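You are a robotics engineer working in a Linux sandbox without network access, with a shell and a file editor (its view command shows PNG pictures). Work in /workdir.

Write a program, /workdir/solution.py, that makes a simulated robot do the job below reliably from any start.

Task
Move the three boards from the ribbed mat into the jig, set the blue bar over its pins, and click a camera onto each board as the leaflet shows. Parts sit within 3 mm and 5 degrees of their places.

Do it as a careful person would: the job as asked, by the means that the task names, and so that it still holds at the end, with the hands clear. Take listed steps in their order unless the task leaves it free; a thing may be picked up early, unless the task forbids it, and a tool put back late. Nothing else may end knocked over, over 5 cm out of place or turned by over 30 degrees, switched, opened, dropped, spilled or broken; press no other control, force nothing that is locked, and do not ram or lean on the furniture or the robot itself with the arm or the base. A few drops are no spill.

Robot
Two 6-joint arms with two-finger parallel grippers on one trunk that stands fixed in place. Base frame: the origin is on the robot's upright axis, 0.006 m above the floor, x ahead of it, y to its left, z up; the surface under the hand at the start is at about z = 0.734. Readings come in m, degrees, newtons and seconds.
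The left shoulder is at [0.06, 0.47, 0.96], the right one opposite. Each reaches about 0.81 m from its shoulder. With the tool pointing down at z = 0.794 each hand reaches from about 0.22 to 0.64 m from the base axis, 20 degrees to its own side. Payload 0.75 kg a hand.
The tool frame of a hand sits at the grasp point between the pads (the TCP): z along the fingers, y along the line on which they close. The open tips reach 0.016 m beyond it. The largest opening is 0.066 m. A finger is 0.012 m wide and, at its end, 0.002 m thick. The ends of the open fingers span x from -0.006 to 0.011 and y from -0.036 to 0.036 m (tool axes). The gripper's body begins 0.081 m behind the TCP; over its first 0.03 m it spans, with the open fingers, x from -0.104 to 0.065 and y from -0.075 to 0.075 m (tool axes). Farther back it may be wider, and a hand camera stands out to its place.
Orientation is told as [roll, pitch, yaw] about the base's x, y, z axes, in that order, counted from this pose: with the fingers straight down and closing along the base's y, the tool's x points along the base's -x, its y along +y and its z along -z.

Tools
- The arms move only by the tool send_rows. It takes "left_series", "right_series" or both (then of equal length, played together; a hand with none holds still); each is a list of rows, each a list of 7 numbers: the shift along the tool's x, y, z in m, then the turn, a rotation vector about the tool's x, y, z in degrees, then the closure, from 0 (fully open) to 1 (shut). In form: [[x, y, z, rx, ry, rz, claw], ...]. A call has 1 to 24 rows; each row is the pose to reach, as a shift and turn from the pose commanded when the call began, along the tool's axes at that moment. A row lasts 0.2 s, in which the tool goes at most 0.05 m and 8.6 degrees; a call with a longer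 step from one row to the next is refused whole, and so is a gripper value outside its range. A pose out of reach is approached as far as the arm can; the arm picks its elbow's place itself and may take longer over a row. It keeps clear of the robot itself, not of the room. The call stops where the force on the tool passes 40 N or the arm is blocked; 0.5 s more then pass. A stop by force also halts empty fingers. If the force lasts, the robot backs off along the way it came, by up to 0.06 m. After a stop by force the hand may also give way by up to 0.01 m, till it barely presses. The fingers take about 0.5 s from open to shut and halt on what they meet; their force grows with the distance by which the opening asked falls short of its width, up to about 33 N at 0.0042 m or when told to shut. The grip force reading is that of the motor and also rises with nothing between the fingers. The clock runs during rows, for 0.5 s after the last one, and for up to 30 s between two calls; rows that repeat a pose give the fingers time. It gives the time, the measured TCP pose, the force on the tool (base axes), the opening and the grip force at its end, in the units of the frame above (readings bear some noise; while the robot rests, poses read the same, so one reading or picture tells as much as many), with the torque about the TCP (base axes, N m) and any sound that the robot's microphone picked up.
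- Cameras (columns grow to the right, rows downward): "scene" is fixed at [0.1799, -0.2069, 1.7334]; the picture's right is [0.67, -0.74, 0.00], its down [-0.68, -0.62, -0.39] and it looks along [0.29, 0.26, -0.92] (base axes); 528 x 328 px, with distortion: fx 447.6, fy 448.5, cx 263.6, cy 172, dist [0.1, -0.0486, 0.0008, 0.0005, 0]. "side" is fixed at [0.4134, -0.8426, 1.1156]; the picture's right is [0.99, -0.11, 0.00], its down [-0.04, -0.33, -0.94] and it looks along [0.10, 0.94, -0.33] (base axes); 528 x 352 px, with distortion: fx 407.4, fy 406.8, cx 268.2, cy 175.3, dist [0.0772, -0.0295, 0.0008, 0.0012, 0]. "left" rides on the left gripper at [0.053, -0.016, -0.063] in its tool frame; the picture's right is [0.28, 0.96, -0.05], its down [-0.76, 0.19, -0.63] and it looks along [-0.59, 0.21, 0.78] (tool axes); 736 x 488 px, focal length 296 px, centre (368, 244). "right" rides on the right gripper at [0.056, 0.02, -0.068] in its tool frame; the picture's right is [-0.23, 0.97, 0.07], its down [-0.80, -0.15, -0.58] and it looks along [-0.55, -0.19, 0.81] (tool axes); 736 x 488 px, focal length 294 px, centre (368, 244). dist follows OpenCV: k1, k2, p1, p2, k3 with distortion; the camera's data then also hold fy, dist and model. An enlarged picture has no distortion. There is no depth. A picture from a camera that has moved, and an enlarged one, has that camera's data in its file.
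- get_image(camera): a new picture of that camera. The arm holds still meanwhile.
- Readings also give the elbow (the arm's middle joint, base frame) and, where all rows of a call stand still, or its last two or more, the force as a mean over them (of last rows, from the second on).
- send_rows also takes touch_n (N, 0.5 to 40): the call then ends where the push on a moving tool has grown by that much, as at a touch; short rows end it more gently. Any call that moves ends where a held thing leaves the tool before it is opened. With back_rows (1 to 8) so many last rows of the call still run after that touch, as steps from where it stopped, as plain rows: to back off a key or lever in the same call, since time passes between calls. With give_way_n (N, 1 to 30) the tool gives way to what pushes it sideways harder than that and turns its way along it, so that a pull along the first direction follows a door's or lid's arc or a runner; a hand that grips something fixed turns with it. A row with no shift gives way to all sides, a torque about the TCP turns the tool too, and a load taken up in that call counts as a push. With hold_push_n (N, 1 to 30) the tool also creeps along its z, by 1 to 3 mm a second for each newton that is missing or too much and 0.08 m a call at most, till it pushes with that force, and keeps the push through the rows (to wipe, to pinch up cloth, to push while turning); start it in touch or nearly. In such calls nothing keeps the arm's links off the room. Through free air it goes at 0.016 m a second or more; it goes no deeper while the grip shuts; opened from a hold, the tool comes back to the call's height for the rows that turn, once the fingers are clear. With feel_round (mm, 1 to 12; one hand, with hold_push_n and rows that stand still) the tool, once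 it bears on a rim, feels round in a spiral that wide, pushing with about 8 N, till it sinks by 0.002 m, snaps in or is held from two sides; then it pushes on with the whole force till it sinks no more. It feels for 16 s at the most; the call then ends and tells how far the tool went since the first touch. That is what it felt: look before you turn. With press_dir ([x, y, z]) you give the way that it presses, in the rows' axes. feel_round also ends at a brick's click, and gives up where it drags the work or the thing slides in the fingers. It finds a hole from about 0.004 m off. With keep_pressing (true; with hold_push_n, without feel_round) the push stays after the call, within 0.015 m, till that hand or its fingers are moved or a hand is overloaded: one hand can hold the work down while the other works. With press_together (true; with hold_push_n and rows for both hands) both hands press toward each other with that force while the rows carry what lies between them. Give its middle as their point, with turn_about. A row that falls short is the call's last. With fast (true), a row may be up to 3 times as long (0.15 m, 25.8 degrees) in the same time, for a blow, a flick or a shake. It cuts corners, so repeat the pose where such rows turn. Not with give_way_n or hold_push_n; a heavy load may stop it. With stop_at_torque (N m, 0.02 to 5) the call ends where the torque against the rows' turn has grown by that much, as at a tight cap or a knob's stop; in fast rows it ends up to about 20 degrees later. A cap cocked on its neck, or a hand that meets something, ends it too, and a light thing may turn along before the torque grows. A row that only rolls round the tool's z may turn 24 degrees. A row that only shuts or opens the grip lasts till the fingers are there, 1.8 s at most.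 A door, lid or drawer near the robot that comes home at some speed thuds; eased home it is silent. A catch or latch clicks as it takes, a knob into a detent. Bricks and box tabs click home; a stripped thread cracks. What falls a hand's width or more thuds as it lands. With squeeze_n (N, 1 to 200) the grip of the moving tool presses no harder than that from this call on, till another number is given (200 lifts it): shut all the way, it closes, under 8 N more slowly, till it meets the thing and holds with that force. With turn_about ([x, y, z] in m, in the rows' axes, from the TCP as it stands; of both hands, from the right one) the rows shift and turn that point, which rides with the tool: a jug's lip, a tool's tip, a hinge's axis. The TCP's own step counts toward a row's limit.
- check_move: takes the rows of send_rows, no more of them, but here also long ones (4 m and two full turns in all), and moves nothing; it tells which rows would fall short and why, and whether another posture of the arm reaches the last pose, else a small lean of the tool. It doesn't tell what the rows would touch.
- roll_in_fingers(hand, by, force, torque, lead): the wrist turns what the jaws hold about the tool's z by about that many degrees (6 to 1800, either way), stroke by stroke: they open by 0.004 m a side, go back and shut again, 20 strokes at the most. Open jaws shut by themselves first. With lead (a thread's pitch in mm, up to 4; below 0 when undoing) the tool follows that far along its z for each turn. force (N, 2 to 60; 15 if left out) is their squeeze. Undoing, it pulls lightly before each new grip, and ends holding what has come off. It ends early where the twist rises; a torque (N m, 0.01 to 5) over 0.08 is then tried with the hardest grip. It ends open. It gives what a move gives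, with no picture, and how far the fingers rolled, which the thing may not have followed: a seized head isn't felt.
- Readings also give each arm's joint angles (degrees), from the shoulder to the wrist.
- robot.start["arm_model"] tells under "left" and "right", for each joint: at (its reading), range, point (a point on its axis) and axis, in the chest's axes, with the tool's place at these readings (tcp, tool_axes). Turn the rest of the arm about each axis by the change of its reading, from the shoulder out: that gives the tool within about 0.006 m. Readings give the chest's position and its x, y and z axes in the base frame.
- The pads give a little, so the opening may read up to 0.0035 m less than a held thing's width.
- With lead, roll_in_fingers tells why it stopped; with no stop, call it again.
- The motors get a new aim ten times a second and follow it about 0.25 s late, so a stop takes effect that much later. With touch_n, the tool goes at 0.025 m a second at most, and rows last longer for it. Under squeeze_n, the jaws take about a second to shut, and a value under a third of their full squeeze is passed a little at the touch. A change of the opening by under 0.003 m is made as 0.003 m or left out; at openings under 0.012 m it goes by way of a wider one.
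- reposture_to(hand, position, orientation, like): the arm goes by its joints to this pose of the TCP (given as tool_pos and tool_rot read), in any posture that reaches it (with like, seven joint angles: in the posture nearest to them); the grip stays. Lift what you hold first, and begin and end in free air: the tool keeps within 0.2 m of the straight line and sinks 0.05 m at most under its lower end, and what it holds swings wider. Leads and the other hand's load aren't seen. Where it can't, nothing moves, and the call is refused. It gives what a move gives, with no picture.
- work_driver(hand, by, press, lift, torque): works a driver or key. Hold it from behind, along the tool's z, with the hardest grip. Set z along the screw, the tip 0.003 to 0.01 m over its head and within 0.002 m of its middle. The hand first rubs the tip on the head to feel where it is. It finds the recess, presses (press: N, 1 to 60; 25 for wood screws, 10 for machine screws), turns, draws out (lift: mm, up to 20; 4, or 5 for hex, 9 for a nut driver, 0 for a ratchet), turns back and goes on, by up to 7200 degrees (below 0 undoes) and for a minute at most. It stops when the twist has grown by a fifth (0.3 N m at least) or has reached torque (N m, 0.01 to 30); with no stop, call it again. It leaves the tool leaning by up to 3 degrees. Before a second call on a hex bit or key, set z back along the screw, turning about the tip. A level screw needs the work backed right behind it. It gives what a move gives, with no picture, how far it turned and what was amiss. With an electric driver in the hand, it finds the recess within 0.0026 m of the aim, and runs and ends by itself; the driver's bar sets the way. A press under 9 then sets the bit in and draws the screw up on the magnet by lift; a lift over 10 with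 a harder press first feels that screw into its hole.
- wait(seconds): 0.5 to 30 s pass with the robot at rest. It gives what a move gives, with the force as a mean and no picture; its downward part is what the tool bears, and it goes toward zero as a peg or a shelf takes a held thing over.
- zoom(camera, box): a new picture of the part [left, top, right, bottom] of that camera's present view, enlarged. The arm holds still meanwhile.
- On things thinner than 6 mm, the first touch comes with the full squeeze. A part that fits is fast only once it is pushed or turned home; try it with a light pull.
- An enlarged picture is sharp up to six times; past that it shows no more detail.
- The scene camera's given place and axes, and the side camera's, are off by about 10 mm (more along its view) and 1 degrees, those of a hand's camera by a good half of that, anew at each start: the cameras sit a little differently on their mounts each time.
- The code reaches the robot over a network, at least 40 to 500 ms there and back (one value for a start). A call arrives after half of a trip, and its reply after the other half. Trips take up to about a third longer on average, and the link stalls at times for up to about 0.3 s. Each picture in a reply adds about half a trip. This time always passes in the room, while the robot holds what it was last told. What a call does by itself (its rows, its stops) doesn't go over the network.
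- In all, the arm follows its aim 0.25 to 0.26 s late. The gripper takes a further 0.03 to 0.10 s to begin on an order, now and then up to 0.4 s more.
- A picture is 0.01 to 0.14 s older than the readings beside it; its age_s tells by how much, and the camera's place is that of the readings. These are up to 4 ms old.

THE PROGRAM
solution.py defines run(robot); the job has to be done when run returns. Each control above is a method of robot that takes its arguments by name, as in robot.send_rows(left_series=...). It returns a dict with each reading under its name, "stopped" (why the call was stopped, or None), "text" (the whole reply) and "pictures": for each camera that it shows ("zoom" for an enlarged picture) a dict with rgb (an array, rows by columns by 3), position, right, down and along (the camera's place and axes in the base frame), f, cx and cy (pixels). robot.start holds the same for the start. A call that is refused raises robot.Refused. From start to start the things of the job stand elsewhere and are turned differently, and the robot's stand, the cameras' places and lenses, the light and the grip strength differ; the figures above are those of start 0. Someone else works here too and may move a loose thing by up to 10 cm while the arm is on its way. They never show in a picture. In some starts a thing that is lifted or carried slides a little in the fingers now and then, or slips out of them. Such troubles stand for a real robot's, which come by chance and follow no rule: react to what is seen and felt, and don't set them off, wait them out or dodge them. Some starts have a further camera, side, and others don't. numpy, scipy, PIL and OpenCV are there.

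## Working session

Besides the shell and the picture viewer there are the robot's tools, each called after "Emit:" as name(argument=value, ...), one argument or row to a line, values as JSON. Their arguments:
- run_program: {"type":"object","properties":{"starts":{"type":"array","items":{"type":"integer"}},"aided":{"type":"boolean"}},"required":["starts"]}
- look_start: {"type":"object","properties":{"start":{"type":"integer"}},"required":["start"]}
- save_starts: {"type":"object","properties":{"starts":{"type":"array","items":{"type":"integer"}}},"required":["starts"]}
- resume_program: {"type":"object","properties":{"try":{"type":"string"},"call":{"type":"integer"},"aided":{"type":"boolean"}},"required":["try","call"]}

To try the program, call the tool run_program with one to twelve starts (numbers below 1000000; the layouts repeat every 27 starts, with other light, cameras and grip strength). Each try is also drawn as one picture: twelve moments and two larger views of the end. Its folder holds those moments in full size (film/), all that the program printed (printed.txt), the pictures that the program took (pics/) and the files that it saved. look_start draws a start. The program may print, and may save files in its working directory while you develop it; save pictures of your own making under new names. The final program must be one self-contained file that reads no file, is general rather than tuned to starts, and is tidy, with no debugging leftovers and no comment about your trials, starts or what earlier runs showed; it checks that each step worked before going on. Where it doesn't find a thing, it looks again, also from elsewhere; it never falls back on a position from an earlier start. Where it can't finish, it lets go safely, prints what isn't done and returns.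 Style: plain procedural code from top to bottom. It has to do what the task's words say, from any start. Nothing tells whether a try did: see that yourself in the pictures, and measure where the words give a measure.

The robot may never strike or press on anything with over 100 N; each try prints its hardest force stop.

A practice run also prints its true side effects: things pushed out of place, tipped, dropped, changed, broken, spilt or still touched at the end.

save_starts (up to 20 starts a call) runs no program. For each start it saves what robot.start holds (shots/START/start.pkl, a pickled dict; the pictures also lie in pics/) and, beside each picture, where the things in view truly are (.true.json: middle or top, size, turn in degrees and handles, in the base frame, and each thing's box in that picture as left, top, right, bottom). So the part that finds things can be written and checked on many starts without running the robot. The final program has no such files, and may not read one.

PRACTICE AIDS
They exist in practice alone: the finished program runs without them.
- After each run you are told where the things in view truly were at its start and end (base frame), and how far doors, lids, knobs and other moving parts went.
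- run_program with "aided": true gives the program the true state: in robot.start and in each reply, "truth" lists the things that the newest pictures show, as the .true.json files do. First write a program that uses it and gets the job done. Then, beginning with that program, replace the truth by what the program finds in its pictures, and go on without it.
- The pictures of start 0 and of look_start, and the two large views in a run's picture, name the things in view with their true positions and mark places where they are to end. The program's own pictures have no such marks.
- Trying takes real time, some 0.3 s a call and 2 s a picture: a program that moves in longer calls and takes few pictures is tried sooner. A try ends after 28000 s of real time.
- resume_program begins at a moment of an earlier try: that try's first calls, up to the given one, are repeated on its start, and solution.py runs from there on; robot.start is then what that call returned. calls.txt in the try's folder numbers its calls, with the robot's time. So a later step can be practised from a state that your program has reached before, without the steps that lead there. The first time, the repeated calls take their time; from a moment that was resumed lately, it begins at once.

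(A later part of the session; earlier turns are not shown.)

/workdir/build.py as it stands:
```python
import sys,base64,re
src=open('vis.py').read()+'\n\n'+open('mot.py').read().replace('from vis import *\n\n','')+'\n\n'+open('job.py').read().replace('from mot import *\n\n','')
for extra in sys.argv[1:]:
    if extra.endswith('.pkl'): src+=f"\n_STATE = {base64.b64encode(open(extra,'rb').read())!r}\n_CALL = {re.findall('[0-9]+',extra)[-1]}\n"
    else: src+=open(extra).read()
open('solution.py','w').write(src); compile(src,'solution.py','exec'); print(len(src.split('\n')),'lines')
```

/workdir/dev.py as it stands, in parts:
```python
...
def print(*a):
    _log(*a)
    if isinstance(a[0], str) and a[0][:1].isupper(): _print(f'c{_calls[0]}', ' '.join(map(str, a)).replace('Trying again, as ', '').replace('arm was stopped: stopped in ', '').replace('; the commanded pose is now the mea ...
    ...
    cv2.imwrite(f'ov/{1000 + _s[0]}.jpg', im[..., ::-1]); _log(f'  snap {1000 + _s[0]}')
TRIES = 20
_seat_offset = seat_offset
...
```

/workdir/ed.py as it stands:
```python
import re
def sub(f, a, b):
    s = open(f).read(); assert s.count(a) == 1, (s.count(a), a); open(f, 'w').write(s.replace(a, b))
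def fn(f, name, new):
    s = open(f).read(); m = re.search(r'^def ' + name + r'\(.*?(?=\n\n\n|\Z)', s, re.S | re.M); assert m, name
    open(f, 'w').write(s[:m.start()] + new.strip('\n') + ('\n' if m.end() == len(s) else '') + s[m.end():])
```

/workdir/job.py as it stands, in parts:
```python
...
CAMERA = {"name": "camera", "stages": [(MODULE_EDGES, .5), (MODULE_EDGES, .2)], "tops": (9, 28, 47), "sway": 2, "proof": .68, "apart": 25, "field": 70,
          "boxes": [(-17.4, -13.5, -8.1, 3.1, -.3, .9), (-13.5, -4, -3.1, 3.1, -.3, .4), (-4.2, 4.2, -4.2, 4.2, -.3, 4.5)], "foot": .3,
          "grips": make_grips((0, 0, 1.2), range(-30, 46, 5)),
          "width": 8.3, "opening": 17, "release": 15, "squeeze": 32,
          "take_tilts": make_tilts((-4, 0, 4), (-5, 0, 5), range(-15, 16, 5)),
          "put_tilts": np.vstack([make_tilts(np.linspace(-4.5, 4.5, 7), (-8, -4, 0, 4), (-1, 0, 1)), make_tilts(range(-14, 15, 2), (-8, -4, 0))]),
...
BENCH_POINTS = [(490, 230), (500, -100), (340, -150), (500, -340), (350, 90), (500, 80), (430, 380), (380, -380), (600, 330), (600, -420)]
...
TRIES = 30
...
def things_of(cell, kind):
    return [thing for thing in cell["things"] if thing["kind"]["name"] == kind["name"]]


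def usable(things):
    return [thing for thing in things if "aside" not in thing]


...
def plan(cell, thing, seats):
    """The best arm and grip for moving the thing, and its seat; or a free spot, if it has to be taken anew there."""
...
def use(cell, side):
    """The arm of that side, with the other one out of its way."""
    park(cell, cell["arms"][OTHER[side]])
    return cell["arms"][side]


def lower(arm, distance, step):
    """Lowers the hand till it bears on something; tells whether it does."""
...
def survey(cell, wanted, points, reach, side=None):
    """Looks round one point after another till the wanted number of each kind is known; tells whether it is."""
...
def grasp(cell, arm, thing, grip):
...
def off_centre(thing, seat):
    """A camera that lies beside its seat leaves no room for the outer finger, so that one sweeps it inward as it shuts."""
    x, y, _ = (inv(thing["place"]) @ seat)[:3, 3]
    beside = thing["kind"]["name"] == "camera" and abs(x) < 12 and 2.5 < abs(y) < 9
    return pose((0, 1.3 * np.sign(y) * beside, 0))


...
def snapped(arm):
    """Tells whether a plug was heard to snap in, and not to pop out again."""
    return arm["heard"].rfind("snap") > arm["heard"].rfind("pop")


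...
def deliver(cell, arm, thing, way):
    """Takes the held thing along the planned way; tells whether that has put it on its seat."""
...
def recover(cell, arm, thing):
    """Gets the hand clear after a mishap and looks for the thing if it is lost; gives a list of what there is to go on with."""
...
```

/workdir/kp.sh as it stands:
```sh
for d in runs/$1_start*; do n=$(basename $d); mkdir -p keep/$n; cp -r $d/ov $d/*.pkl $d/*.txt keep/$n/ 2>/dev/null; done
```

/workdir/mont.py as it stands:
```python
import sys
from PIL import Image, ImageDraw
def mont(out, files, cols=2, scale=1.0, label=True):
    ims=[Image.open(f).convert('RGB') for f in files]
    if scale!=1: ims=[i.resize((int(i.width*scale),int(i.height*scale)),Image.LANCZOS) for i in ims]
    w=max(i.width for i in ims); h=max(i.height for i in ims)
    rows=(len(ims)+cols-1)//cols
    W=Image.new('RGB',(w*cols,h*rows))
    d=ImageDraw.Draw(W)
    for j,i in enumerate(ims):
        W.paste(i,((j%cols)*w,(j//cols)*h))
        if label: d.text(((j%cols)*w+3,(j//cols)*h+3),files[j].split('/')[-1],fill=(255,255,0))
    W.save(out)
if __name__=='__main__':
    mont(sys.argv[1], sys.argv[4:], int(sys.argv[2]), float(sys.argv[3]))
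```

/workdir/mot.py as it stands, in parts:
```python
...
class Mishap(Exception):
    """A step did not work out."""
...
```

```bash
cd /workdir && sh kp.sh 103; grep -E "DROP|^plan|Trying|discover|snap|aside" keep/103_start170/log.txt | cut -c1-110 | head -70; python mont.py v/a.png 3 0.6 keep/103_start170/ov/20??.jpg
```

```text
plan camera [ 563.4 -420.8  752.5] cost 3.8 right lean 20 flip 
plan camera [ 571.2 -469.7  752.4] cost 2.4 right lean 25 flip 
plan camera [ 624.2 -460.9  750.8] cost 2.2 right lean 25 flip 
plan camera [ 611.7 -413.3  751.7] cost 3.4 right lean 25 flip 
DROP [-4.3  6.3 14. ] 9
Trying again, as dropped
  #13 c356 camera discover r2.5 q1.00 d[-0.2 -0.1  0.4] [-0.3 -0.   0.1]
  #14 c357 cameraB discover r2.5 q0.41 d[ 2.8 -1.2  0.7] [ 0.4 -6.5 -0.6]
plan camera [579.8 -81.8 760.7] cost 1.8 right lean 30 flip 
DROP [-7.3 -1.1 14. ] 6
Trying again, as dropped
  #26 c405 camera discover r2.5 q1.00 d[-0.2  0.1  0.4] [0.4 0.2 0.1]
  #27 c406 cameraB discover r2.5 q0.44 d[-0.3  0.1 -0. ] [-0.8 -1.2 -3.6]
plan camera [576.8 -93.7 760.7] cost 3.9 right lean 35 flip 
DROP [-5.9  0.7 14. ] 4
Trying again, as dropped
  #43 c453 camera discover r2.5 q0.77 d[-0.2  0.1  0. ] [ 1.   1.4 -1.3]
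  #44 c454 cameraB discover r2.5 q0.51 d[-5.2 -0.6  4.7] [1.6 6.8 1.7]
plan camera [583.2 -83.2 751.3] cost 3.9 right lean 25 flip 
Trying again, as a finger has tipped the camera
  #51 c477 camera discover r2.5 q0.82 d[-0.2 -0.   0.1] [0.4 0.9 0.1]
  #52 c478 cameraB discover r2.5 q0.56 d[-4.4 -0.4  3.9] [4.2 5.8 1.6]
plan camera [583.1 -83.2 751.6] cost 3.5 right lean 30 flip 
DROP [-3.9 -2.4 14. ] 5
Trying again, as dropped
  #64 c525 camera discover r2.5 q0.51 d[ 0.  -1.7 -2.7] [ 1.6  1.1 -1.2]
  #65 c526 cameraB discover r2.5 q0.45 d[  0.9  -3.5 -10.1] [ 0.5  0.1 -0.6]
  #66 c527 cameraB discover r2.5 q0.48 d[-0. -0. -0.] [-0.8  0.1 -0. ]
  #67 c528 cameraB discover r2.5 q0.54 d[ 5.  -0.3  5.4] [ 1.3 -1.9  0.5]
  #68 c529 cameraB discover r2.5 q0.48 d[-0.   0.  -0.1] [-0.9 -0.   0. ]
plan camera [ 563.4 -420.8  752.5] cost 4.1 right lean 20 flip 
plan camera [ 571.2 -469.7  752.4] cost 2.7 right lean 25 flip 
plan camera [ 611.7 -413.3  751.7] cost 3.7 right lean 25 flip 
Trying again, as the right arm was stopped: stopped in row 17 (right hand): the held thing left the tool; the 
  #75 c567 camera discover r2.5 q1.00 d[0. 0. 0.] [ 0.5 -0.   0.3]
  #76 c568 cameraB discover r2.5 q0.32 d[ 0.1  0.2 -0.1] [   0.     2.1 -179.7]
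plan camera [ 403.9 -303.4  737.7] cost 3.0 right lean 20 flip 
DROP [-7.5 -0.7 65. ] -5
Trying again, as dropped
  #90 c613 cameraB discover r2.5 q0.92 d[-0.1  0.   0.1] [ 0.1  0.2 -0. ]
plan camera [533.3 -97.8 768.9] cost 1.6 right lean 30 flip 
Trying again, as the camera is not in the fingers
  #97 c641 camera discover r2.5 q0.49 d[  2.4 -12.6 -18.4] [ 1.8  0.9 -3.7]
  #98 c642 cameraB discover r2.5 q0.40 d[ 1.6 -2.4 -7.5] [ 5.5 -1.3 -2.5]
  #99 c643 cameraB discover r2.5 q0.91 d[-0. -0.  0.] [ 0.1  0.2 -0.2]
plan camera [533.6 -97.6 768.6] cost 1.4 right lean 25 flip 
A camera was put aside.
plan camera [ 563.4 -420.8  752.5] cost 4.1 right lean 20 flip 
plan camera [ 611.7 -413.3  751.7] cost 3.7 right lean 25 flip 
Trying again, as the right arm was stopped: stopped in row 7 (right hand): the held thing left the tool; the c
  #113 c702 camera discover r2.5 q0.99 d[ 0.1 -0.1  0.3] [-0.2 -0.2 -0.2]
  #114 c703 cameraB discover r2.5 q0.67 d[ 0.8 -0.1 -0.4] [-0.9 -7.9  0.3]
plan camera [ 394.  -286.1  736.9] cost 2.2 right lean 25 flip 
    !! 743 ['heard: snap'] None
plan camera [ 563.4 -420.8  752.5] cost 3.8 right lean 20 flip 
Trying again, as the right arm was stopped: stopped in row 12 (right hand): the held thing left the tool; the 
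  #142 c779 camera discover r2.5 q1.00 d[ 0.1 -0.2 -0.4] [-0.7  0.5 -0.1]
  #143 c780 cameraB discover r2.5 q0.42 d[ 3.6 -0.8 -5.2] [-0.4  4.7 -3.1]
plan camera [ 570.4 -453.1  744.8] cost 2.8 right lean 25 flip 
DROP [-8.9 -3.3 14. ] 4
Trying again, as dropped
  #157 c828 camera discover r2.5 q0.74 d[-0.1 -0.1  0. ] [ 0.   1.1 -0.5]
  #158 c829 cameraB discover r2.5 q0.54 d[-7.3 -0.5  9.9] [ 0.9  2.8 -0.3]
plan camera [ 588.  -181.5  749.6] cost 2.3 right lean 15 flip 
DROP [-7.8 -0.2 14. ] 9
Trying again, as dropped
  #174 c877 camera discover r2.5 q0.73 d[-0.1 -0.1  0. ] [-0.1  1.1 -0.5]
  #175 c878 cameraB discover r2.5 q0.58 d[-7.8 -0.8 11. ] [ 0.6  1.7 -0. ]
plan camera [ 588.1 -179.9  749.2] cost 2.5 right lean 15 flip 
DROP [-1.1  0.6 65. ] -8
```

View /workdir/v/a.png

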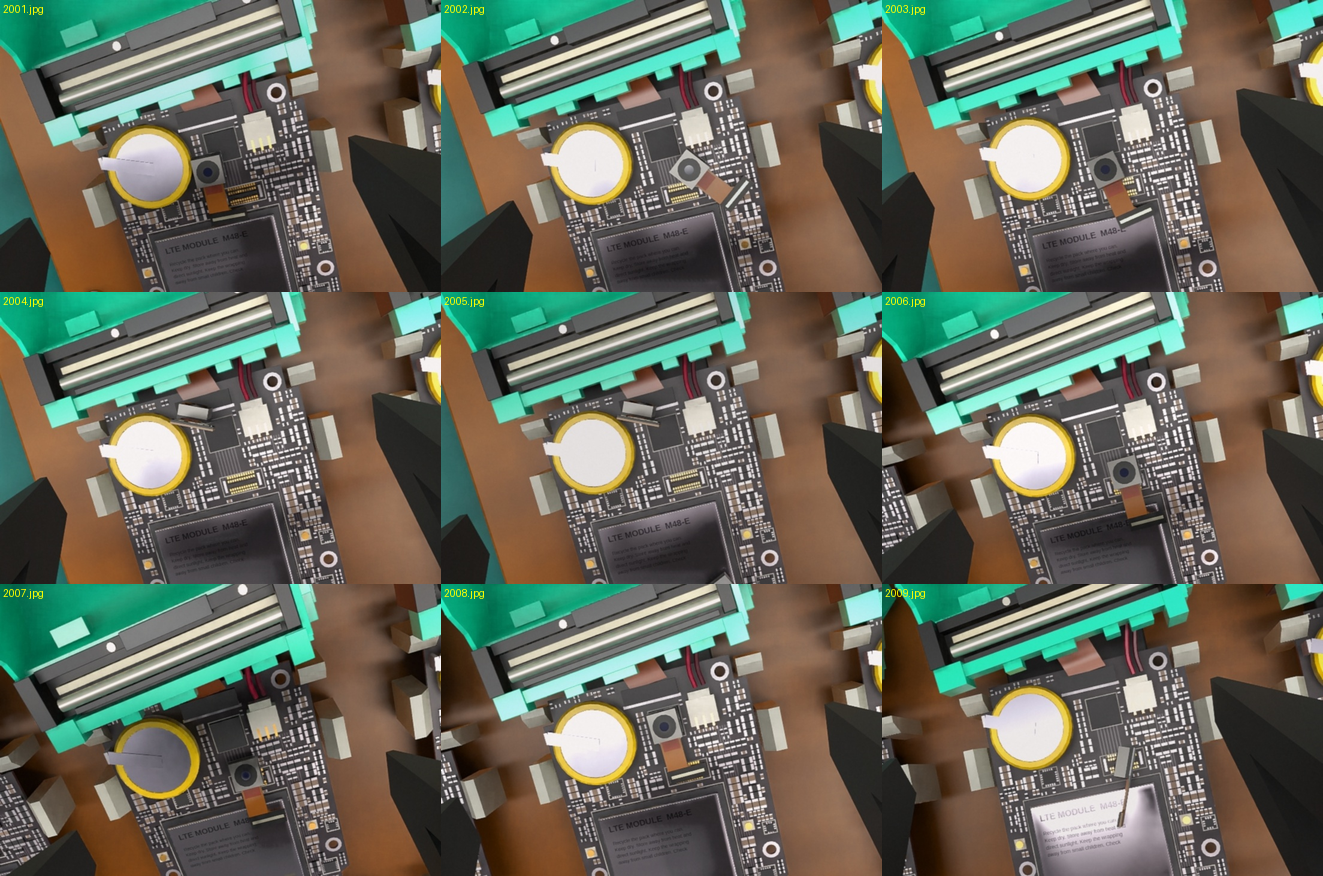

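```bash
cd /workdir && python - <<'E'
from ed import *
fn('job.py','bring','''
def at_hand(cell, kind):
    """The things of the kind that are still to be had; if none is known, the whole bench is searched, from high up and from lower."""
    if all("seat" in thing for thing in usable(things_of(cell, kind))):
        wanted = [(kind, len(things_of(cell, kind)) + 1)]
        for reach in 2 * kind["field"], 1.3 * kind["field"]:
            survey(cell, wanted, BENCH_POINTS, reach)
    return [thing for thing in usable(things_of(cell, kind)) if "seat" not in thing]


def bring(cell, kind, seats, chosen=()):
    """Brings the handiest thing of the kind to one of the seats, by way of the bench if no one grip suits both ends; gives that thing."""
    upset, fumbles = False, 0
    for _ in range(TRIES):
        try:
            if upset:
                chosen, upset = recover(cell, arm, thing), False
                if snapped(arm):
                    thing["seat"] = seats[0]
                    return thing
            if kind is CAMERA and chosen and fumbles > 4:
                print("A fallen camera can't be picked up and is left lying.")
                chosen[0]["aside"], fumbles = True, 0
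            if not (things := usable(chosen) or at_hand(cell, kind)):
                break
            way, thing = min(((plan(cell, thing, seats), thing) for thing in things), key=lambda pair: pair[0]["cost"])
            arm, upset, fumbles = use(cell, way["side"]), True, fumbles + 1
            arm["heard"] = ""
            if way["cost"] > 1e5:
                raise Mishap(f"the {kind['name']} is out of reach")
            if "grip" not in thing:
                grasp(cell, arm, thing, off_centre(thing, cell["jig"]["place"] @ seats[0]) @ way["grip"])
            fumbles = 0
            if deliver(cell, arm, thing, way):
                thing["seat"] = way["seat"]
                return thing
            chosen, upset = [thing], False
        except Mishap as mishap:
            print("Trying again, as", mishap)
    raise Mishap(f"no {kind['name']} could be put in its place")
''')
E
sed -i 's/^TRIES = 20$//' dev.py
python build.py dev.py
```

```text
1566 lines
```

Emit:
run_program(
  starts=[195,196,198,199,201,203,205,206,207,208,209,210],
)

```text
start 195: the program ran to its end; ended at 1041 s after 459 calls; force stops 0; side effects: none; picture: runs/104_start195/film.png
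truly, at the start (base frame, m): terminal board middle [0.508, 0.247, 0.761], turned 86.0 degrees; terminal board middle [0.494, 0.163, 0.761], turned -91.0 degrees; terminal board middle [0.475, 0.069, 0.761], turned 80.0 degrees; hold-down bar middle [0.433, -0.313, 0.749], turned 140.0 degrees; scanner camera module middle [0.597, -0.426, 0.758], turned -111.0 degrees; scanner camera module middle [0.578, -0.473, 0.758], turned -110.0 degrees; scanner camera module middle [0.639, -0.44, 0.758], turned 77.0 degrees; scanner camera module middle [0.623, -0.488, 0.758], turned 40.0 degrees; third receipt printer middle [0.381, 0.088, 0.765], turned to -12.9 degrees (shut 0.0, open 40.0); ribbed foam mat middle [0.527, 0.141, 0.748], turned -99.0 degrees; first receipt printer middle [0.412, 0.254, 0.765], turned to -12.9 degrees (shut 0.0, open 40.0); module rest middle [0.61, -0.456, 0.748], turned -107.0 degrees; second receipt printer middle [0.588, 0.162, 0.772], turned to 1.9 degrees (shut 0.0, open 40.0)
truly, at the end (base frame, m): terminal board middle [0.594, -0.219, 0.765], turned -81.0 degrees; terminal board middle [0.608, -0.31, 0.765], turned -82.0 degrees; terminal board middle [0.581, -0.128, 0.765], turned -81.0 degrees; hold-down bar middle [0.547, -0.226, 0.774], turned -82.0 degrees; scanner camera module middle [0.635, -0.221, 0.769], turned -81.0 degrees; scanner camera module middle [0.622, -0.129, 0.769], turned -81.0 degrees; scanner camera module middle [0.639, -0.44, 0.758], turned 77.0 degrees; scanner camera module middle [0.649, -0.312, 0.769], turned -82.0 degrees; module rest middle [0.61, -0.456, 0.748], turned -107.0 degrees
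truly, parts that move: third receipt printer turns from 0 (shut) to 40 (open) degrees: -12.9 at the start, -85 to 3.9 on the way, -0 at the end; first receipt printer turns from 0 (shut) to 40 (open) degrees: -12.9 at the start, -85 to 3.3 on the way, -0 at the end; second receipt printer turns from 0 (shut) to 40 (open) degrees: 1.9 at the start, -85 to 3.1 on the way, -0 at the end
c459 Done.
real 1220 cpu 169

start 196: the program ran to its end; ended at 975 s after 457 calls; force stops 0; side effects: none; picture: runs/104_start196/film.png
truly, at the start (base frame, m): terminal board middle [0.425, 0.294, 0.756], turned 75.0 degrees; terminal board middle [0.429, 0.2, 0.756], turned 91.0 degrees; terminal board middle [0.425, 0.1, 0.756], turned 95.0 degrees; hold-down bar middle [0.389, -0.327, 0.745], turned -84.0 degrees; scanner camera module middle [0.518, -0.379, 0.754], turned -87.0 degrees; scanner camera module middle [0.522, -0.427, 0.754], turned -111.0 degrees; scanner camera module middle [0.567, -0.376, 0.754], turned 91.0 degrees; scanner camera module middle [0.571, -0.424, 0.754], turned 85.0 degrees; third receipt printer middle [0.33, 0.092, 0.761], turned to -12.9 degrees (shut 0.0, open 40.0); second receipt printer middle [0.333, 0.2, 0.761], turned to -12.9 degrees (shut 0.0, open 40.0); ribbed foam mat middle [0.46, 0.187, 0.744], turned -99.0 degrees; module rest middle [0.545, -0.4, 0.744], turned -89.0 degrees; first receipt printer middle [0.333, 0.32, 0.761], turned to -12.9 degrees (shut 0.0, open 40.0); camera leaflet middle [0.791, -0.208, 0.869], turned -96.0 degrees
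truly, at the end (base frame, m): terminal board middle [0.523, -0.235, 0.76], turned -94.0 degrees; terminal board middle [0.529, -0.144, 0.76], turned -94.0 degrees; terminal board middle [0.537, -0.051, 0.76], turned -94.0 degrees; hold-down bar middle [0.482, -0.139, 0.77], turned -94.0 degrees; scanner camera module middle [0.569, -0.154, 0.764], turned -94.0 degrees; scanner camera module middle [0.576, -0.061, 0.764], turned -94.0 degrees; scanner camera module middle [0.562, -0.245, 0.764], turned -94.0 degrees; scanner camera module middle [0.571, -0.424, 0.754], turned 85.0 degrees; module rest middle [0.545, -0.4, 0.744], turned -89.0 degrees; ribbed foam mat middle [0.461, 0.187, 0.744], turned -99.0 degrees
truly, parts that move: third receipt printer turns from 0 (shut) to 40 (open) degrees: -12.9 at the start, -85 to 0.1 on the way, -0 at the end; second receipt printer turns from 0 (shut) to 40 (open) degrees: -12.9 at the start, -85 to 5 on the way, -0 at the end; first receipt printer turns from 0 (shut) to 40 (open) degrees: -12.9 at the start, -85 to 0.1 on the way, -0 at the end
c119 the left row 18 (left hand): the held thing left the tool
c457 Done.
real 1121 cpu 143

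start 198: the program ran to its end; ended at 990 s after 462 calls; force stops 0; side effects: none; picture: runs/104_start198/film.png
truly, at the start (base frame, m): terminal board middle [0.566, 0.341, 0.76], turned 71.0 degrees; terminal board middle [0.558, 0.234, 0.76], turned 69.0 degrees; terminal board middle [0.519, 0.149, 0.76], turned 83.0 degrees; hold-down bar middle [0.358, -0.275, 0.749], turned -11.0 degrees; scanner camera module middle [0.388, -0.391, 0.758], turned -44.0 degrees; scanner camera module middle [0.415, -0.424, 0.758], turned 140.0 degrees; scanner camera module middle [0.425, -0.355, 0.758], turned -45.0 degrees; scanner camera module middle [0.457, -0.387, 0.758], turned 131.0 degrees; third receipt printer middle [0.424, 0.162, 0.765], turned to -12.9 degrees (shut 0.0, open 40.0); module rest middle [0.422, -0.389, 0.748], turned -46.0 degrees; second receipt printer middle [0.469, 0.27, 0.765], turned to -12.8 degrees (shut 0.0, open 40.0)
truly, at the end (base frame, m): terminal board middle [0.521, -0.132, 0.764], turned -101.0 degrees; terminal board middle [0.502, -0.223, 0.764], turned -101.0 degrees; terminal board middle [0.538, -0.042, 0.764], turned -101.0 degrees; hold-down bar middle [0.473, -0.123, 0.774], turned 79.0 degrees; scanner camera module middle [0.388, -0.391, 0.758], turned -44.0 degrees; scanner camera module middle [0.575, -0.057, 0.768], turned -100.0 degrees; scanner camera module middle [0.54, -0.238, 0.768], turned -101.0 degrees; scanner camera module middle [0.558, -0.147, 0.768], turned -101.0 degrees; module rest middle [0.422, -0.389, 0.748], turned -46.0 degrees; carton of sim holders middle [0.703, -0.515, 0.878], turned -87.0 degrees; carton of aerial films middle [0.702, -0.511, 0.823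], turned -82.0 degrees; second receipt printer middle [0.595, -0.241, 0.776], turned to -0.0 degrees (shut 0.0, open 40.0); carton of coin cells middle [0.701, -0.507, 0.768], turned -77.0 degrees
truly, parts that move: third receipt printer turns from 0 (shut) to 40 (open) degrees: -12.9 at the start, -85 to 0.6 on the way, -0 at the end; second receipt printer turns from 0 (shut) to 40 (open) degrees: -12.8 at the start, -85 to 1.1 on the way, -0 at the end; first receipt printer turns from 0 (shut) to 40 (open) degrees: -12.8 at the start, -85 to 0.5 on the way, -0 at the end
c462 Done.
real 1102 cpu 114

start 199: the program ran to its end; ended at 1359 s after 620 calls; force stops 0; side effects: none; picture: runs/104_start199/film.png
truly, at the start (base frame, m): terminal board middle [0.471, 0.2, 0.758], turned 89.0 degrees; terminal board middle [0.457, 0.1, 0.758], turned 87.0 degrees; terminal board middle [0.474, -0.005, 0.758], turned 106.0 degrees; hold-down bar middle [0.243, -0.226, 0.747], turned -107.0 degrees; scanner camera module middle [0.499, -0.463, 0.755], turned -61.0 degrees; scanner camera module middle [0.519, -0.505, 0.755], turned -63.0 degrees; scanner camera module middle [0.546, -0.438, 0.755], turned 112.0 degrees; scanner camera module middle [0.562, -0.485, 0.755], turned 118.0 degrees; third receipt printer middle [0.382, -0.03, 0.762], turned to -12.9 degrees (shut 0.0, open 40.0); second receipt printer middle [0.361, 0.106, 0.762], turned to -12.9 degrees (shut 0.0, open 40.0); first receipt printer middle [0.375, 0.203, 0.762], turned to -12.9 degrees (shut 0.0, open 40.0); module rest middle [0.532, -0.472, 0.746], turned -65.0 degrees; ribbed foam mat middle [0.501, 0.104, 0.745], turned -86.0 degrees; carton of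 sim holders middle [0.742, -0.606, 0.876], turned -109.0 degrees; camera leaflet middle [0.779, -0.262, 0.871], turned -98.0 degrees; carton of aerial films middle [0.742, -0.602, 0.821], turned -104.0 degrees
truly, at the end (base frame, m): terminal board middle [0.508, -0.32, 0.762], turned -101.0 degrees; terminal board middle [0.526, -0.228, 0.762], turned -101.0 degrees; terminal board middle [0.542, -0.139, 0.762], turned -101.0 degrees; hold-down bar middle [0.478, -0.22, 0.772], turned 79.0 degrees; scanner camera module middle [0.545, -0.335, 0.766], turned -101.0 degrees; scanner camera module middle [0.563, -0.243, 0.766], turned -101.0 degrees; scanner camera module middle [0.58, -0.154, 0.766], turned -101.0 degrees; scanner camera module middle [0.562, -0.485, 0.755], turned 118.0 degrees; module rest middle [0.532, -0.472, 0.746], turned -65.0 degrees; first receipt printer middle [0.6, -0.336, 0.774], turned to -0.0 degrees (shut 0.0, open 40.0)
truly, parts that move: third receipt printer turns from 0 (shut) to 40 (open) degrees: -12.9 at the start, -85 to -0 on the way, -0 at the end; second receipt printer turns from 0 (shut) to 40 (open) degrees: -12.9 at the start, -85 to -0 on the way, -0 at the end; first receipt printer turns from 0 (shut) to 40 (open) degrees: -12.9 at the start, -85 to 0.6 on the way, -0 at the end
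c47 the right row 10 (right hand): the held thing left the tool
c140 the board was not seen where it was expected
c286 the right row 15 (right hand): the held thing left the tool
c310 the right row 8 (right hand): the held thing left the tool
c336 the right row 10 (right hand): the held thing left the tool
c541 the camera does not go home
c620 Done.
real 1405 cpu 154

start 201: the program ran to its end; ended at 971 s after 485 calls; force stops 0; side effects: none; picture: runs/104_start201/film.png
truly, at the start (base frame, m): terminal board middle [0.528, 0.283, 0.763], turned 75.0 degrees; terminal board middle [0.546, 0.175, 0.763], turned 81.0 degrees; terminal board middle [0.539, 0.096, 0.763], turned 82.0 degrees; hold-down bar middle [0.348, 0.104, 0.752], turned 75.0 degrees; scanner camera module middle [0.522, -0.377, 0.761], turned -121.0 degrees; scanner camera module middle [0.496, -0.42, 0.761], turned -110.0 degrees; scanner camera module middle [0.57, -0.408, 0.761], turned -134.0 degrees; scanner camera module middle [0.543, -0.446, 0.761], turned -118.0 degrees; third receipt printer middle [0.444, 0.11, 0.768], turned to -12.9 degrees (shut 0.0, open 40.0); second receipt printer middle [0.452, 0.191, 0.768], turned to -12.9 degrees (shut 0.0, open 40.0); module rest middle [0.534, -0.412, 0.751], turned -124.0 degrees; first receipt printer middle [0.435, 0.309, 0.768], turned to -12.9 degrees (shut 0.0, open 40.0); ribbed foam mat middle [0.568, 0.179, 0.751], turned -84.0 degrees; carton of sim holders middle [0.728, -0.54, 0.881], turned -109.0 degrees; carton of aerial films middle [0.728, -0.536, 0.826], turned -104.0 degrees; camera leaflet middle [0.765, -0.224, 0.877], turned -98.0 degrees
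truly, at the end (base frame, m): terminal board middle [0.518, -0.062, 0.767], turned -98.0 degrees; terminal board middle [0.506, -0.152, 0.767], turned -98.0 degrees; terminal board middle [0.494, -0.244, 0.767], turned -97.0 degrees; hold-down bar middle [0.459, -0.146, 0.777], turned 82.0 degrees; scanner camera module middle [0.545, -0.165, 0.772], turned -97.0 degrees; scanner camera module middle [0.532, -0.256, 0.772], turned -98.0 degrees; scanner camera module middle [0.57, -0.408, 0.761], turned -134.0 degrees; scanner camera module middle [0.557, -0.075, 0.772], turned -98.0 degrees; module rest middle [0.534, -0.412, 0.751], turned -124.0 degrees; third receipt printer middle [0.587, -0.256, 0.78], turned to -0.0 degrees (shut 0.0, open 40.0); carton of sim holders middle [0.728, -0.54, 0.881], turned -109.0 degrees; carton of aerial films middle [0.728, -0.536, 0.826], turned -104.0 degrees
truly, parts that move: third receipt printer turns from 0 (shut) to 40 (open) degrees: -12.9 at the start, -85 to 0.4 on the way, -0 at the end; second receipt printer turns from 0 (shut) to 40 (open) degrees: -12.9 at the start, -85 to 1.3 on the way, -0 at the end; first receipt printer turns from 0 (shut) to 40 (open) degrees: -12.9 at the start, -85 to 0.7 on the way, -0 at the end
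c70 the right row 10 (right hand): the held thing left the tool
c485 Done.
real 1098 cpu 127

start 203: the program ran to its end; ended at 948 s after 467 calls; force stops 0; side effects: none; picture: runs/104_start203/film.png
truly, at the start (base frame, m): terminal board middle [0.518, 0.286, 0.756], turned 64.0 degrees; terminal board middle [0.489, 0.171, 0.756], turned 72.0 degrees; terminal board middle [0.432, 0.088, 0.756], turned 80.0 degrees; hold-down bar middle [0.352, -0.24, 0.745], turned 71.0 degrees; scanner camera module middle [0.478, -0.401, 0.754], turned -95.0 degrees; scanner camera module middle [0.482, -0.45, 0.754], turned -87.0 degrees; scanner camera module middle [0.525, -0.4, 0.754], turned -72.0 degrees; scanner camera module middle [0.536, -0.443, 0.754], turned -83.0 degrees; third receipt printer middle [0.337, 0.105, 0.761], turned to -12.8 degrees (shut 0.0, open 40.0); second receipt printer middle [0.398, 0.201, 0.761], turned to -12.9 degrees (shut 0.0, open 40.0); ribbed foam mat middle [0.513, 0.169, 0.744], turned -111.0 degrees; module rest middle [0.505, -0.422, 0.744], turned -84.0 degrees; first receipt printer middle [0.433, 0.329, 0.761], turned to -12.9 degrees (shut 0.0, open 40.0)
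truly, at the end (base frame, m): terminal board middle [0.544, -0.08, 0.76], turned -96.0 degrees; terminal board middle [0.535, -0.173, 0.76], turned -95.0 degrees; terminal board middle [0.527, -0.264, 0.76], turned -96.0 degrees; hold-down bar middle [0.488, -0.167, 0.77], turned 85.0 degrees; scanner camera module middle [0.582, -0.092, 0.764], turned -95.0 degrees; scanner camera module middle [0.482, -0.45, 0.754], turned -87.0 degrees; scanner camera module middle [0.574, -0.184, 0.764], turned -95.0 degrees; scanner camera module middle [0.565, -0.275, 0.764], turned -96.0 degrees; module rest middle [0.505, -0.422, 0.744], turned -84.0 degrees; third receipt printer middle [0.621, -0.269, 0.773], turned to 0.0 degrees (shut 0.0, open 40.0)
truly, parts that move: third receipt printer turns from 0 (shut) to 40 (open) degrees: -12.8 at the start, -85 to 0.3 on the way, 0 at the end; second receipt printer turns from 0 (shut) to 40 (open) degrees: -12.9 at the start, -85 to 1.5 on the way, -0 at the end; first receipt printer turns from 0 (shut) to 40 (open) degrees: -12.9 at the start, -85 to 3.8 on the way, -0 at the end
c467 Done.
real 1038 cpu 110

start 205: the program ran to its end; ended at 913 s after 457 calls; force stops 0; side effects: none; picture: runs/104_start205/film.png
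truly, at the start (base frame, m): terminal board middle [0.532, 0.316, 0.757], turned 94.0 degrees; terminal board middle [0.53, 0.2, 0.757], turned -86.0 degrees; terminal board middle [0.521, 0.104, 0.757], turned 79.0 degrees; hold-down bar middle [0.305, -0.229, 0.746], turned -84.0 degrees; scanner camera module middle [0.453, -0.345, 0.755], turned -74.0 degrees; scanner camera module middle [0.46, -0.391, 0.755], turned -71.0 degrees; scanner camera module middle [0.503, -0.33, 0.755], turned -90.0 degrees; scanner camera module middle [0.515, -0.379, 0.755], turned 101.0 degrees; third receipt printer middle [0.426, 0.123, 0.762], turned to -12.9 degrees (shut 0.0, open 40.0); module rest middle [0.484, -0.36, 0.745], turned -76.0 degrees; first receipt printer middle [0.436, 0.311, 0.762], turned to -12.9 degrees (shut 0.0, open 40.0)
truly, at the end (base frame, m): terminal board middle [0.513, -0.104, 0.761], turned -101.0 degrees; terminal board middle [0.531, -0.014, 0.761], turned -101.0 degrees; terminal board middle [0.496, -0.194, 0.761], turned -101.0 degrees; hold-down bar middle [0.467, -0.094, 0.771], turned -101.0 degrees; scanner camera module middle [0.453, -0.345, 0.755], turned -74.0 degrees; scanner camera module middle [0.568, -0.028, 0.765], turned -100.0 degrees; scanner camera module middle [0.551, -0.119, 0.765], turned -101.0 degrees; scanner camera module middle [0.533, -0.209, 0.765], turned -101.0 degrees; module rest middle [0.484, -0.36, 0.745], turned -76.0 degrees; carton of sim holders middle [0.696, -0.494, 0.875], turned -131.0 degrees; carton of aerial films middle [0.697, -0.491, 0.82], turned -126.0 degrees; carton of coin cells middle [0.699, -0.487, 0.765], turned -121.0 degrees
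truly, parts that move: third receipt printer turns from 0 (shut) to 40 (open) degrees: -12.9 at the start, -85 to 8.5 on the way, -0 at the end; first receipt printer turns from 0 (shut) to 40 (open) degrees: -12.9 at the start, -85 to 9.5 on the way, -0 at the end; second receipt printer turns from 0 (shut) to 40 (open) degrees: 0 at the start, -85 to 0 on the way, -0 at the end
c457 Done.
real 1078 cpu 131

start 206: the program ran to its end; ended at 1078 s after 478 calls; force stops 0; side effects: none; picture: runs/104_start206/film.png
truly, at the start (base frame, m): terminal board middle [0.621, 0.334, 0.76], turned 66.0 degrees; terminal board middle [0.611, 0.257, 0.76], turned 69.0 degrees; terminal board middle [0.573, 0.149, 0.76], turned 69.0 degrees; hold-down bar middle [0.322, -0.106, 0.749], turned 73.0 degrees; scanner camera module middle [0.517, -0.283, 0.758], turned -117.0 degrees; scanner camera module middle [0.503, -0.329, 0.758], turned -109.0 degrees; scanner camera module middle [0.568, -0.293, 0.758], turned 60.0 degrees; scanner camera module middle [0.556, -0.343, 0.758], turned -104.0 degrees; third receipt printer middle [0.485, 0.185, 0.765], turned to -12.7 degrees (shut 0.0, open 40.0); second receipt printer middle [0.522, 0.292, 0.765], turned to -12.9 degrees (shut 0.0, open 40.0); first receipt printer middle [0.534, 0.373, 0.765], turned to -12.9 degrees (shut 0.0, open 40.0); ribbed foam mat middle [0.641, 0.246, 0.747], turned -110.0 degrees
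truly, at the end (base frame, m): terminal board middle [0.552, 0.029, 0.764], turned -98.0 degrees; terminal board middle [0.539, -0.063, 0.764], turned -98.0 degrees; terminal board middle [0.526, -0.154, 0.764], turned -98.0 degrees; hold-down bar middle [0.491, -0.056, 0.774], turned 82.0 degrees; scanner camera module middle [0.59, 0.016, 0.768], turned -100.0 degrees; scanner camera module middle [0.578, -0.076, 0.768], turned -98.0 degrees; scanner camera module middle [0.568, -0.293, 0.758], turned 60.0 degrees; scanner camera module middle [0.564, -0.167, 0.768], turned -99.0 degrees; module rest middle [0.536, -0.312, 0.748], turned -106.0 degrees
truly, parts that move: third receipt printer turns from 0 (shut) to 40 (open) degrees: -12.7 at the start, -85 to 0.7 on the way, -0 at the end; second receipt printer turns from 0 (shut) to 40 (open) degrees: -12.9 at the start, -85 to 1 on the way, -0 at the end; first receipt printer turns from 0 (shut) to 40 (open) degrees: -12.9 at the start, -85 to 1 on the way, -0 at the end
c478 Done.
real 1242 cpu 179

start 207: the program ran to its end; ended at 983 s after 444 calls; force stops 0; side effects: none; picture: runs/104_start207/film.png
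truly, at the start (base frame, m): terminal board middle [0.542, 0.242, 0.766], turned 50.0 degrees; terminal board middle [0.498, 0.162, 0.766], turned -135.0 degrees; terminal board middle [0.446, 0.094, 0.766], turned -132.0 degrees; hold-down bar middle [0.367, -0.32, 0.755], turned 92.0 degrees; scanner camera module middle [0.563, -0.422, 0.764], turned 96.0 degrees; scanner camera module middle [0.566, -0.47, 0.764], turned -94.0 degrees; scanner camera module middle [0.618, -0.42, 0.764], turned 90.0 degrees; scanner camera module middle [0.617, -0.468, 0.764], turned 75.0 degrees; third receipt printer middle [0.516, 0.031, 0.778], turned to -0.0 degrees (shut 0.0, open 40.0); second receipt printer middle [0.564, 0.095, 0.778], turned to -0.0 degrees (shut 0.0, open 40.0); ribbed foam mat middle [0.521, 0.14, 0.754], turned -134.0 degrees; first receipt printer middle [0.47, 0.306, 0.771], turned to -12.9 degrees (shut 0.0, open 40.0)
truly, at the end (base frame, m): terminal board middle [0.552, -0.125, 0.77], turned -92.0 degrees; terminal board middle [0.55, -0.216, 0.77], turned -91.0 degrees; terminal board middle [0.547, -0.308, 0.77], turned -92.0 degrees; hold-down bar middle [0.502, -0.215, 0.78], turned 88.0 degrees; scanner camera module middle [0.589, -0.225, 0.774], turned -91.0 degrees; scanner camera module middle [0.591, -0.133, 0.774], turned -91.0 degrees; scanner camera module middle [0.618, -0.42, 0.764], turned 90.0 degrees; scanner camera module middle [0.586, -0.317, 0.774], turned -92.0 degrees; module rest middle [0.592, -0.444, 0.754], turned -91.0 degrees; third receipt printer middle [0.641, -0.313, 0.782], turned to -0.0 degrees (shut 0.0, open 40.0)
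truly, parts that move: third receipt printer turns from 0 (shut) to 40 (open) degrees: -0 at the start, -85 to 0.4 on the way, -0 at the end; second receipt printer turns from 0 (shut) to 40 (open) degrees: -0 at the start, -85 to -0 on the way, -0 at the end; first receipt printer turns from 0 (shut) to 40 (open) degrees: -12.9 at the start, -85 to 0.2 on the way, -0 at the end
c444 Done.
real 1144 cpu 152

start 208: the program ran to its end; ended at 924 s after 445 calls; force stops 0; side effects: none; picture: runs/104_start208/film.png
truly, at the start (base frame, m): terminal board middle [0.577, 0.315, 0.75], turned 63.0 degrees; terminal board middle [0.566, 0.224, 0.75], turned 82.0 degrees; terminal board middle [0.567, 0.12, 0.75], turned -86.0 degrees; hold-down bar middle [0.298, -0.053, 0.739], turned 36.0 degrees; scanner camera module middle [0.551, -0.269, 0.748], turned -108.0 degrees; scanner camera module middle [0.537, -0.314, 0.748], turned -78.0 degrees; scanner camera module middle [0.603, -0.282, 0.748], turned -102.0 degrees; scanner camera module middle [0.592, -0.328, 0.748], turned 76.0 degrees; second receipt printer middle [0.471, 0.238, 0.755], turned to -12.9 degrees (shut 0.0, open 40.0); module rest middle [0.573, -0.297, 0.738], turned -103.0 degrees; first receipt printer middle [0.492, 0.36, 0.755], turned to -12.9 degrees (shut 0.0, open 40.0); ribbed foam mat middle [0.598, 0.221, 0.738], turned -97.0 degrees; third receipt printer middle [0.661, 0.126, 0.763], turned to -0.0 degrees (shut 0.0, open 40.0); camera leaflet middle [0.786, -0.151, 0.863], turned -97.0 degrees
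truly, at the end (base frame, m): terminal board middle [0.519, -0.081, 0.754], turned -96.0 degrees; terminal board middle [0.509, -0.172, 0.754], turned -96.0 degrees; terminal board middle [0.528, 0.012, 0.754], turned -96.0 degrees; hold-down bar middle [0.471, -0.076, 0.764], turned -96.0 degrees; scanner camera module middle [0.548, -0.183, 0.758], turned -97.0 degrees; scanner camera module middle [0.567, 0.001, 0.758], turned -97.0 degrees; scanner camera module middle [0.558, -0.092, 0.758], turned -97.0 degrees; scanner camera module middle [0.592, -0.328, 0.748], turned 76.0 degrees; module rest middle [0.573, -0.297, 0.738], turned -103.0 degrees
truly, parts that move: second receipt printer turns from 0 (shut) to 40 (open) degrees: -12.9 at the start, -85 to 0.5 on the way, -0 at the end; first receipt printer turns from 0 (shut) to 40 (open) degrees: -12.9 at the start, -85 to -0 on the way, -0 at the end; third receipt printer turns from 0 (shut) to 40 (open) degrees: -0 at the start, -85 to -0 on the way, -0 at the end
c445 Done.
real 1142 cpu 182

start 209: the program ran to its end; ended at 1362 s after 598 calls; force stops 0; side effects: none; picture: runs/104_start209/film.png
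truly, at the start (base frame, m): terminal board middle [0.469, 0.413, 0.761], turned 80.0 degrees; terminal board middle [0.458, 0.315, 0.761], turned 81.0 degrees; terminal board middle [0.47, 0.198, 0.76], turned -97.0 degrees; hold-down bar middle [0.313, -0.039, 0.75], turned -76.0 degrees; scanner camera module middle [0.453, -0.266, 0.759], turned -74.0 degrees; scanner camera module middle [0.474, -0.309, 0.759], turned 107.0 degrees; scanner camera module middle [0.497, -0.242, 0.759], turned 111.0 degrees; scanner camera module middle [0.52, -0.286, 0.759], turned -71.0 degrees; second receipt printer middle [0.363, 0.331, 0.766], turned to -12.9 degrees (shut 0.0, open 40.0); module rest middle [0.486, -0.275, 0.749], turned -66.0 degrees; third receipt printer middle [0.563, 0.184, 0.771], turned to 0.0 degrees (shut 0.0, open 40.0); ribbed foam mat middle [0.506, 0.318, 0.748], turned -91.0 degrees; first receipt printer middle [0.375, 0.43, 0.766], turned to -12.9 degrees (shut 0.0, open 40.0)
truly, at the end (base frame, m): terminal board middle [0.563, -0.106, 0.765], turned -81.0 degrees; terminal board middle [0.548, -0.015, 0.765], turned -81.0 degrees; terminal board middle [0.533, 0.077, 0.765], turned -80.0 degrees; hold-down bar middle [0.501, -0.022, 0.775], turned -81.0 degrees; scanner camera module middle [0.604, -0.107, 0.769], turned -81.0 degrees; scanner camera module middle [0.588, -0.016, 0.769], turned -80.0 degrees; scanner camera module middle [0.504, -0.243, 0.759], turned 112.0 degrees; scanner camera module middle [0.574, 0.076, 0.769], turned -80.0 degrees; ribbed foam mat middle [0.506, 0.318, 0.748], turned -91.0 degrees; module rest middle [0.491, -0.277, 0.749], turned -65.0 degrees
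truly, parts that move: second receipt printer turns from 0 (shut) to 40 (open) degrees: -12.9 at the start, -85 to 4.4 on the way, -0 at the end; third receipt printer turns from 0 (shut) to 40 (open) degrees: 0 at the start, -85 to 0 on the way, -0 at the end; first receipt printer turns from 0 (shut) to 40 (open) degrees: -12.9 at the start, -85 to 7.1 on the way, -0 at the end
c331 the hand did not get to its goal
c506 the right row 10 (right hand): the held thing left the tool
c536 the camera is not in the fingers
c598 Done.
real 1428 cpu 167

start 210: the program ran to its end; ended at 933 s after 482 calls; force stops 0; side effects: none; picture: runs/104_start210/film.png
truly, at the start (base frame, m): terminal board middle [0.466, 0.261, 0.758], turned 80.0 degrees; terminal board middle [0.466, 0.17, 0.758], turned 88.0 degrees; terminal board middle [0.475, 0.061, 0.758], turned 96.0 degrees; hold-down bar middle [0.355, -0.304, 0.747], turned -102.0 degrees; scanner camera module middle [0.454, -0.392, 0.756], turned 66.0 degrees; scanner camera module middle [0.44, -0.441, 0.756], turned -111.0 degrees; scanner camera module middle [0.505, -0.409, 0.756], turned -121.0 degrees; scanner camera module middle [0.489, -0.457, 0.756], turned -109.0 degrees; third receipt printer middle [0.38, 0.052, 0.763], turned to -12.9 degrees (shut 0.0, open 40.0); second receipt printer middle [0.37, 0.175, 0.763], turned to -12.9 degrees (shut 0.0, open 40.0); module rest middle [0.473, -0.424, 0.746], turned -108.0 degrees; ribbed foam mat middle [0.507, 0.164, 0.746], turned -94.0 degrees; first receipt printer middle [0.372, 0.279, 0.763], turned to -12.9 degrees (shut 0.0, open 40.0); carton of sim holders middle [0.776, -0.532, 0.876], turned -106.0 degrees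; camera leaflet middle [0.798, -0.196, 0.871], turned -95.0 degrees; carton of aerial films middle [0.777, -0.528, 0.821], turned -101.0 degrees
truly, at the end (base frame, m): terminal board middle [0.526, -0.079, 0.762], turned -94.0 degrees; terminal board middle [0.513, -0.262, 0.762], turned -94.0 degrees; terminal board middle [0.52, -0.171, 0.762], turned -94.0 degrees; hold-down bar middle [0.473, -0.166, 0.772], turned -94.0 degrees; scanner camera module middle [0.454, -0.392, 0.756], turned 66.0 degrees; scanner camera module middle [0.552, -0.273, 0.766], turned -94.0 degrees; scanner camera module middle [0.565, -0.089, 0.766], turned -95.0 degrees; scanner camera module middle [0.559, -0.181, 0.766], turned -95.0 degrees; module rest middle [0.473, -0.424, 0.746], turned -108.0 degrees; second receipt printer middle [0.607, -0.271, 0.774], turned to -0.0 degrees (shut 0.0, open 40.0)
truly, parts that move: third receipt printer turns from 0 (shut) to 40 (open) degrees: -12.9 at the start, -85 to 2.1 on the way, -0 at the end; second receipt printer turns from 0 (shut) to 40 (open) degrees: -12.9 at the start, -85 to 0.5 on the way, -0 at the end; first receipt printer turns from 0 (shut) to 40 (open) degrees: -12.9 at the start, -85 to 0.3 on the way, -0 at the end
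c131 the board was not seen where it was expected
c482 Done.
real 1050 cpu 119
```

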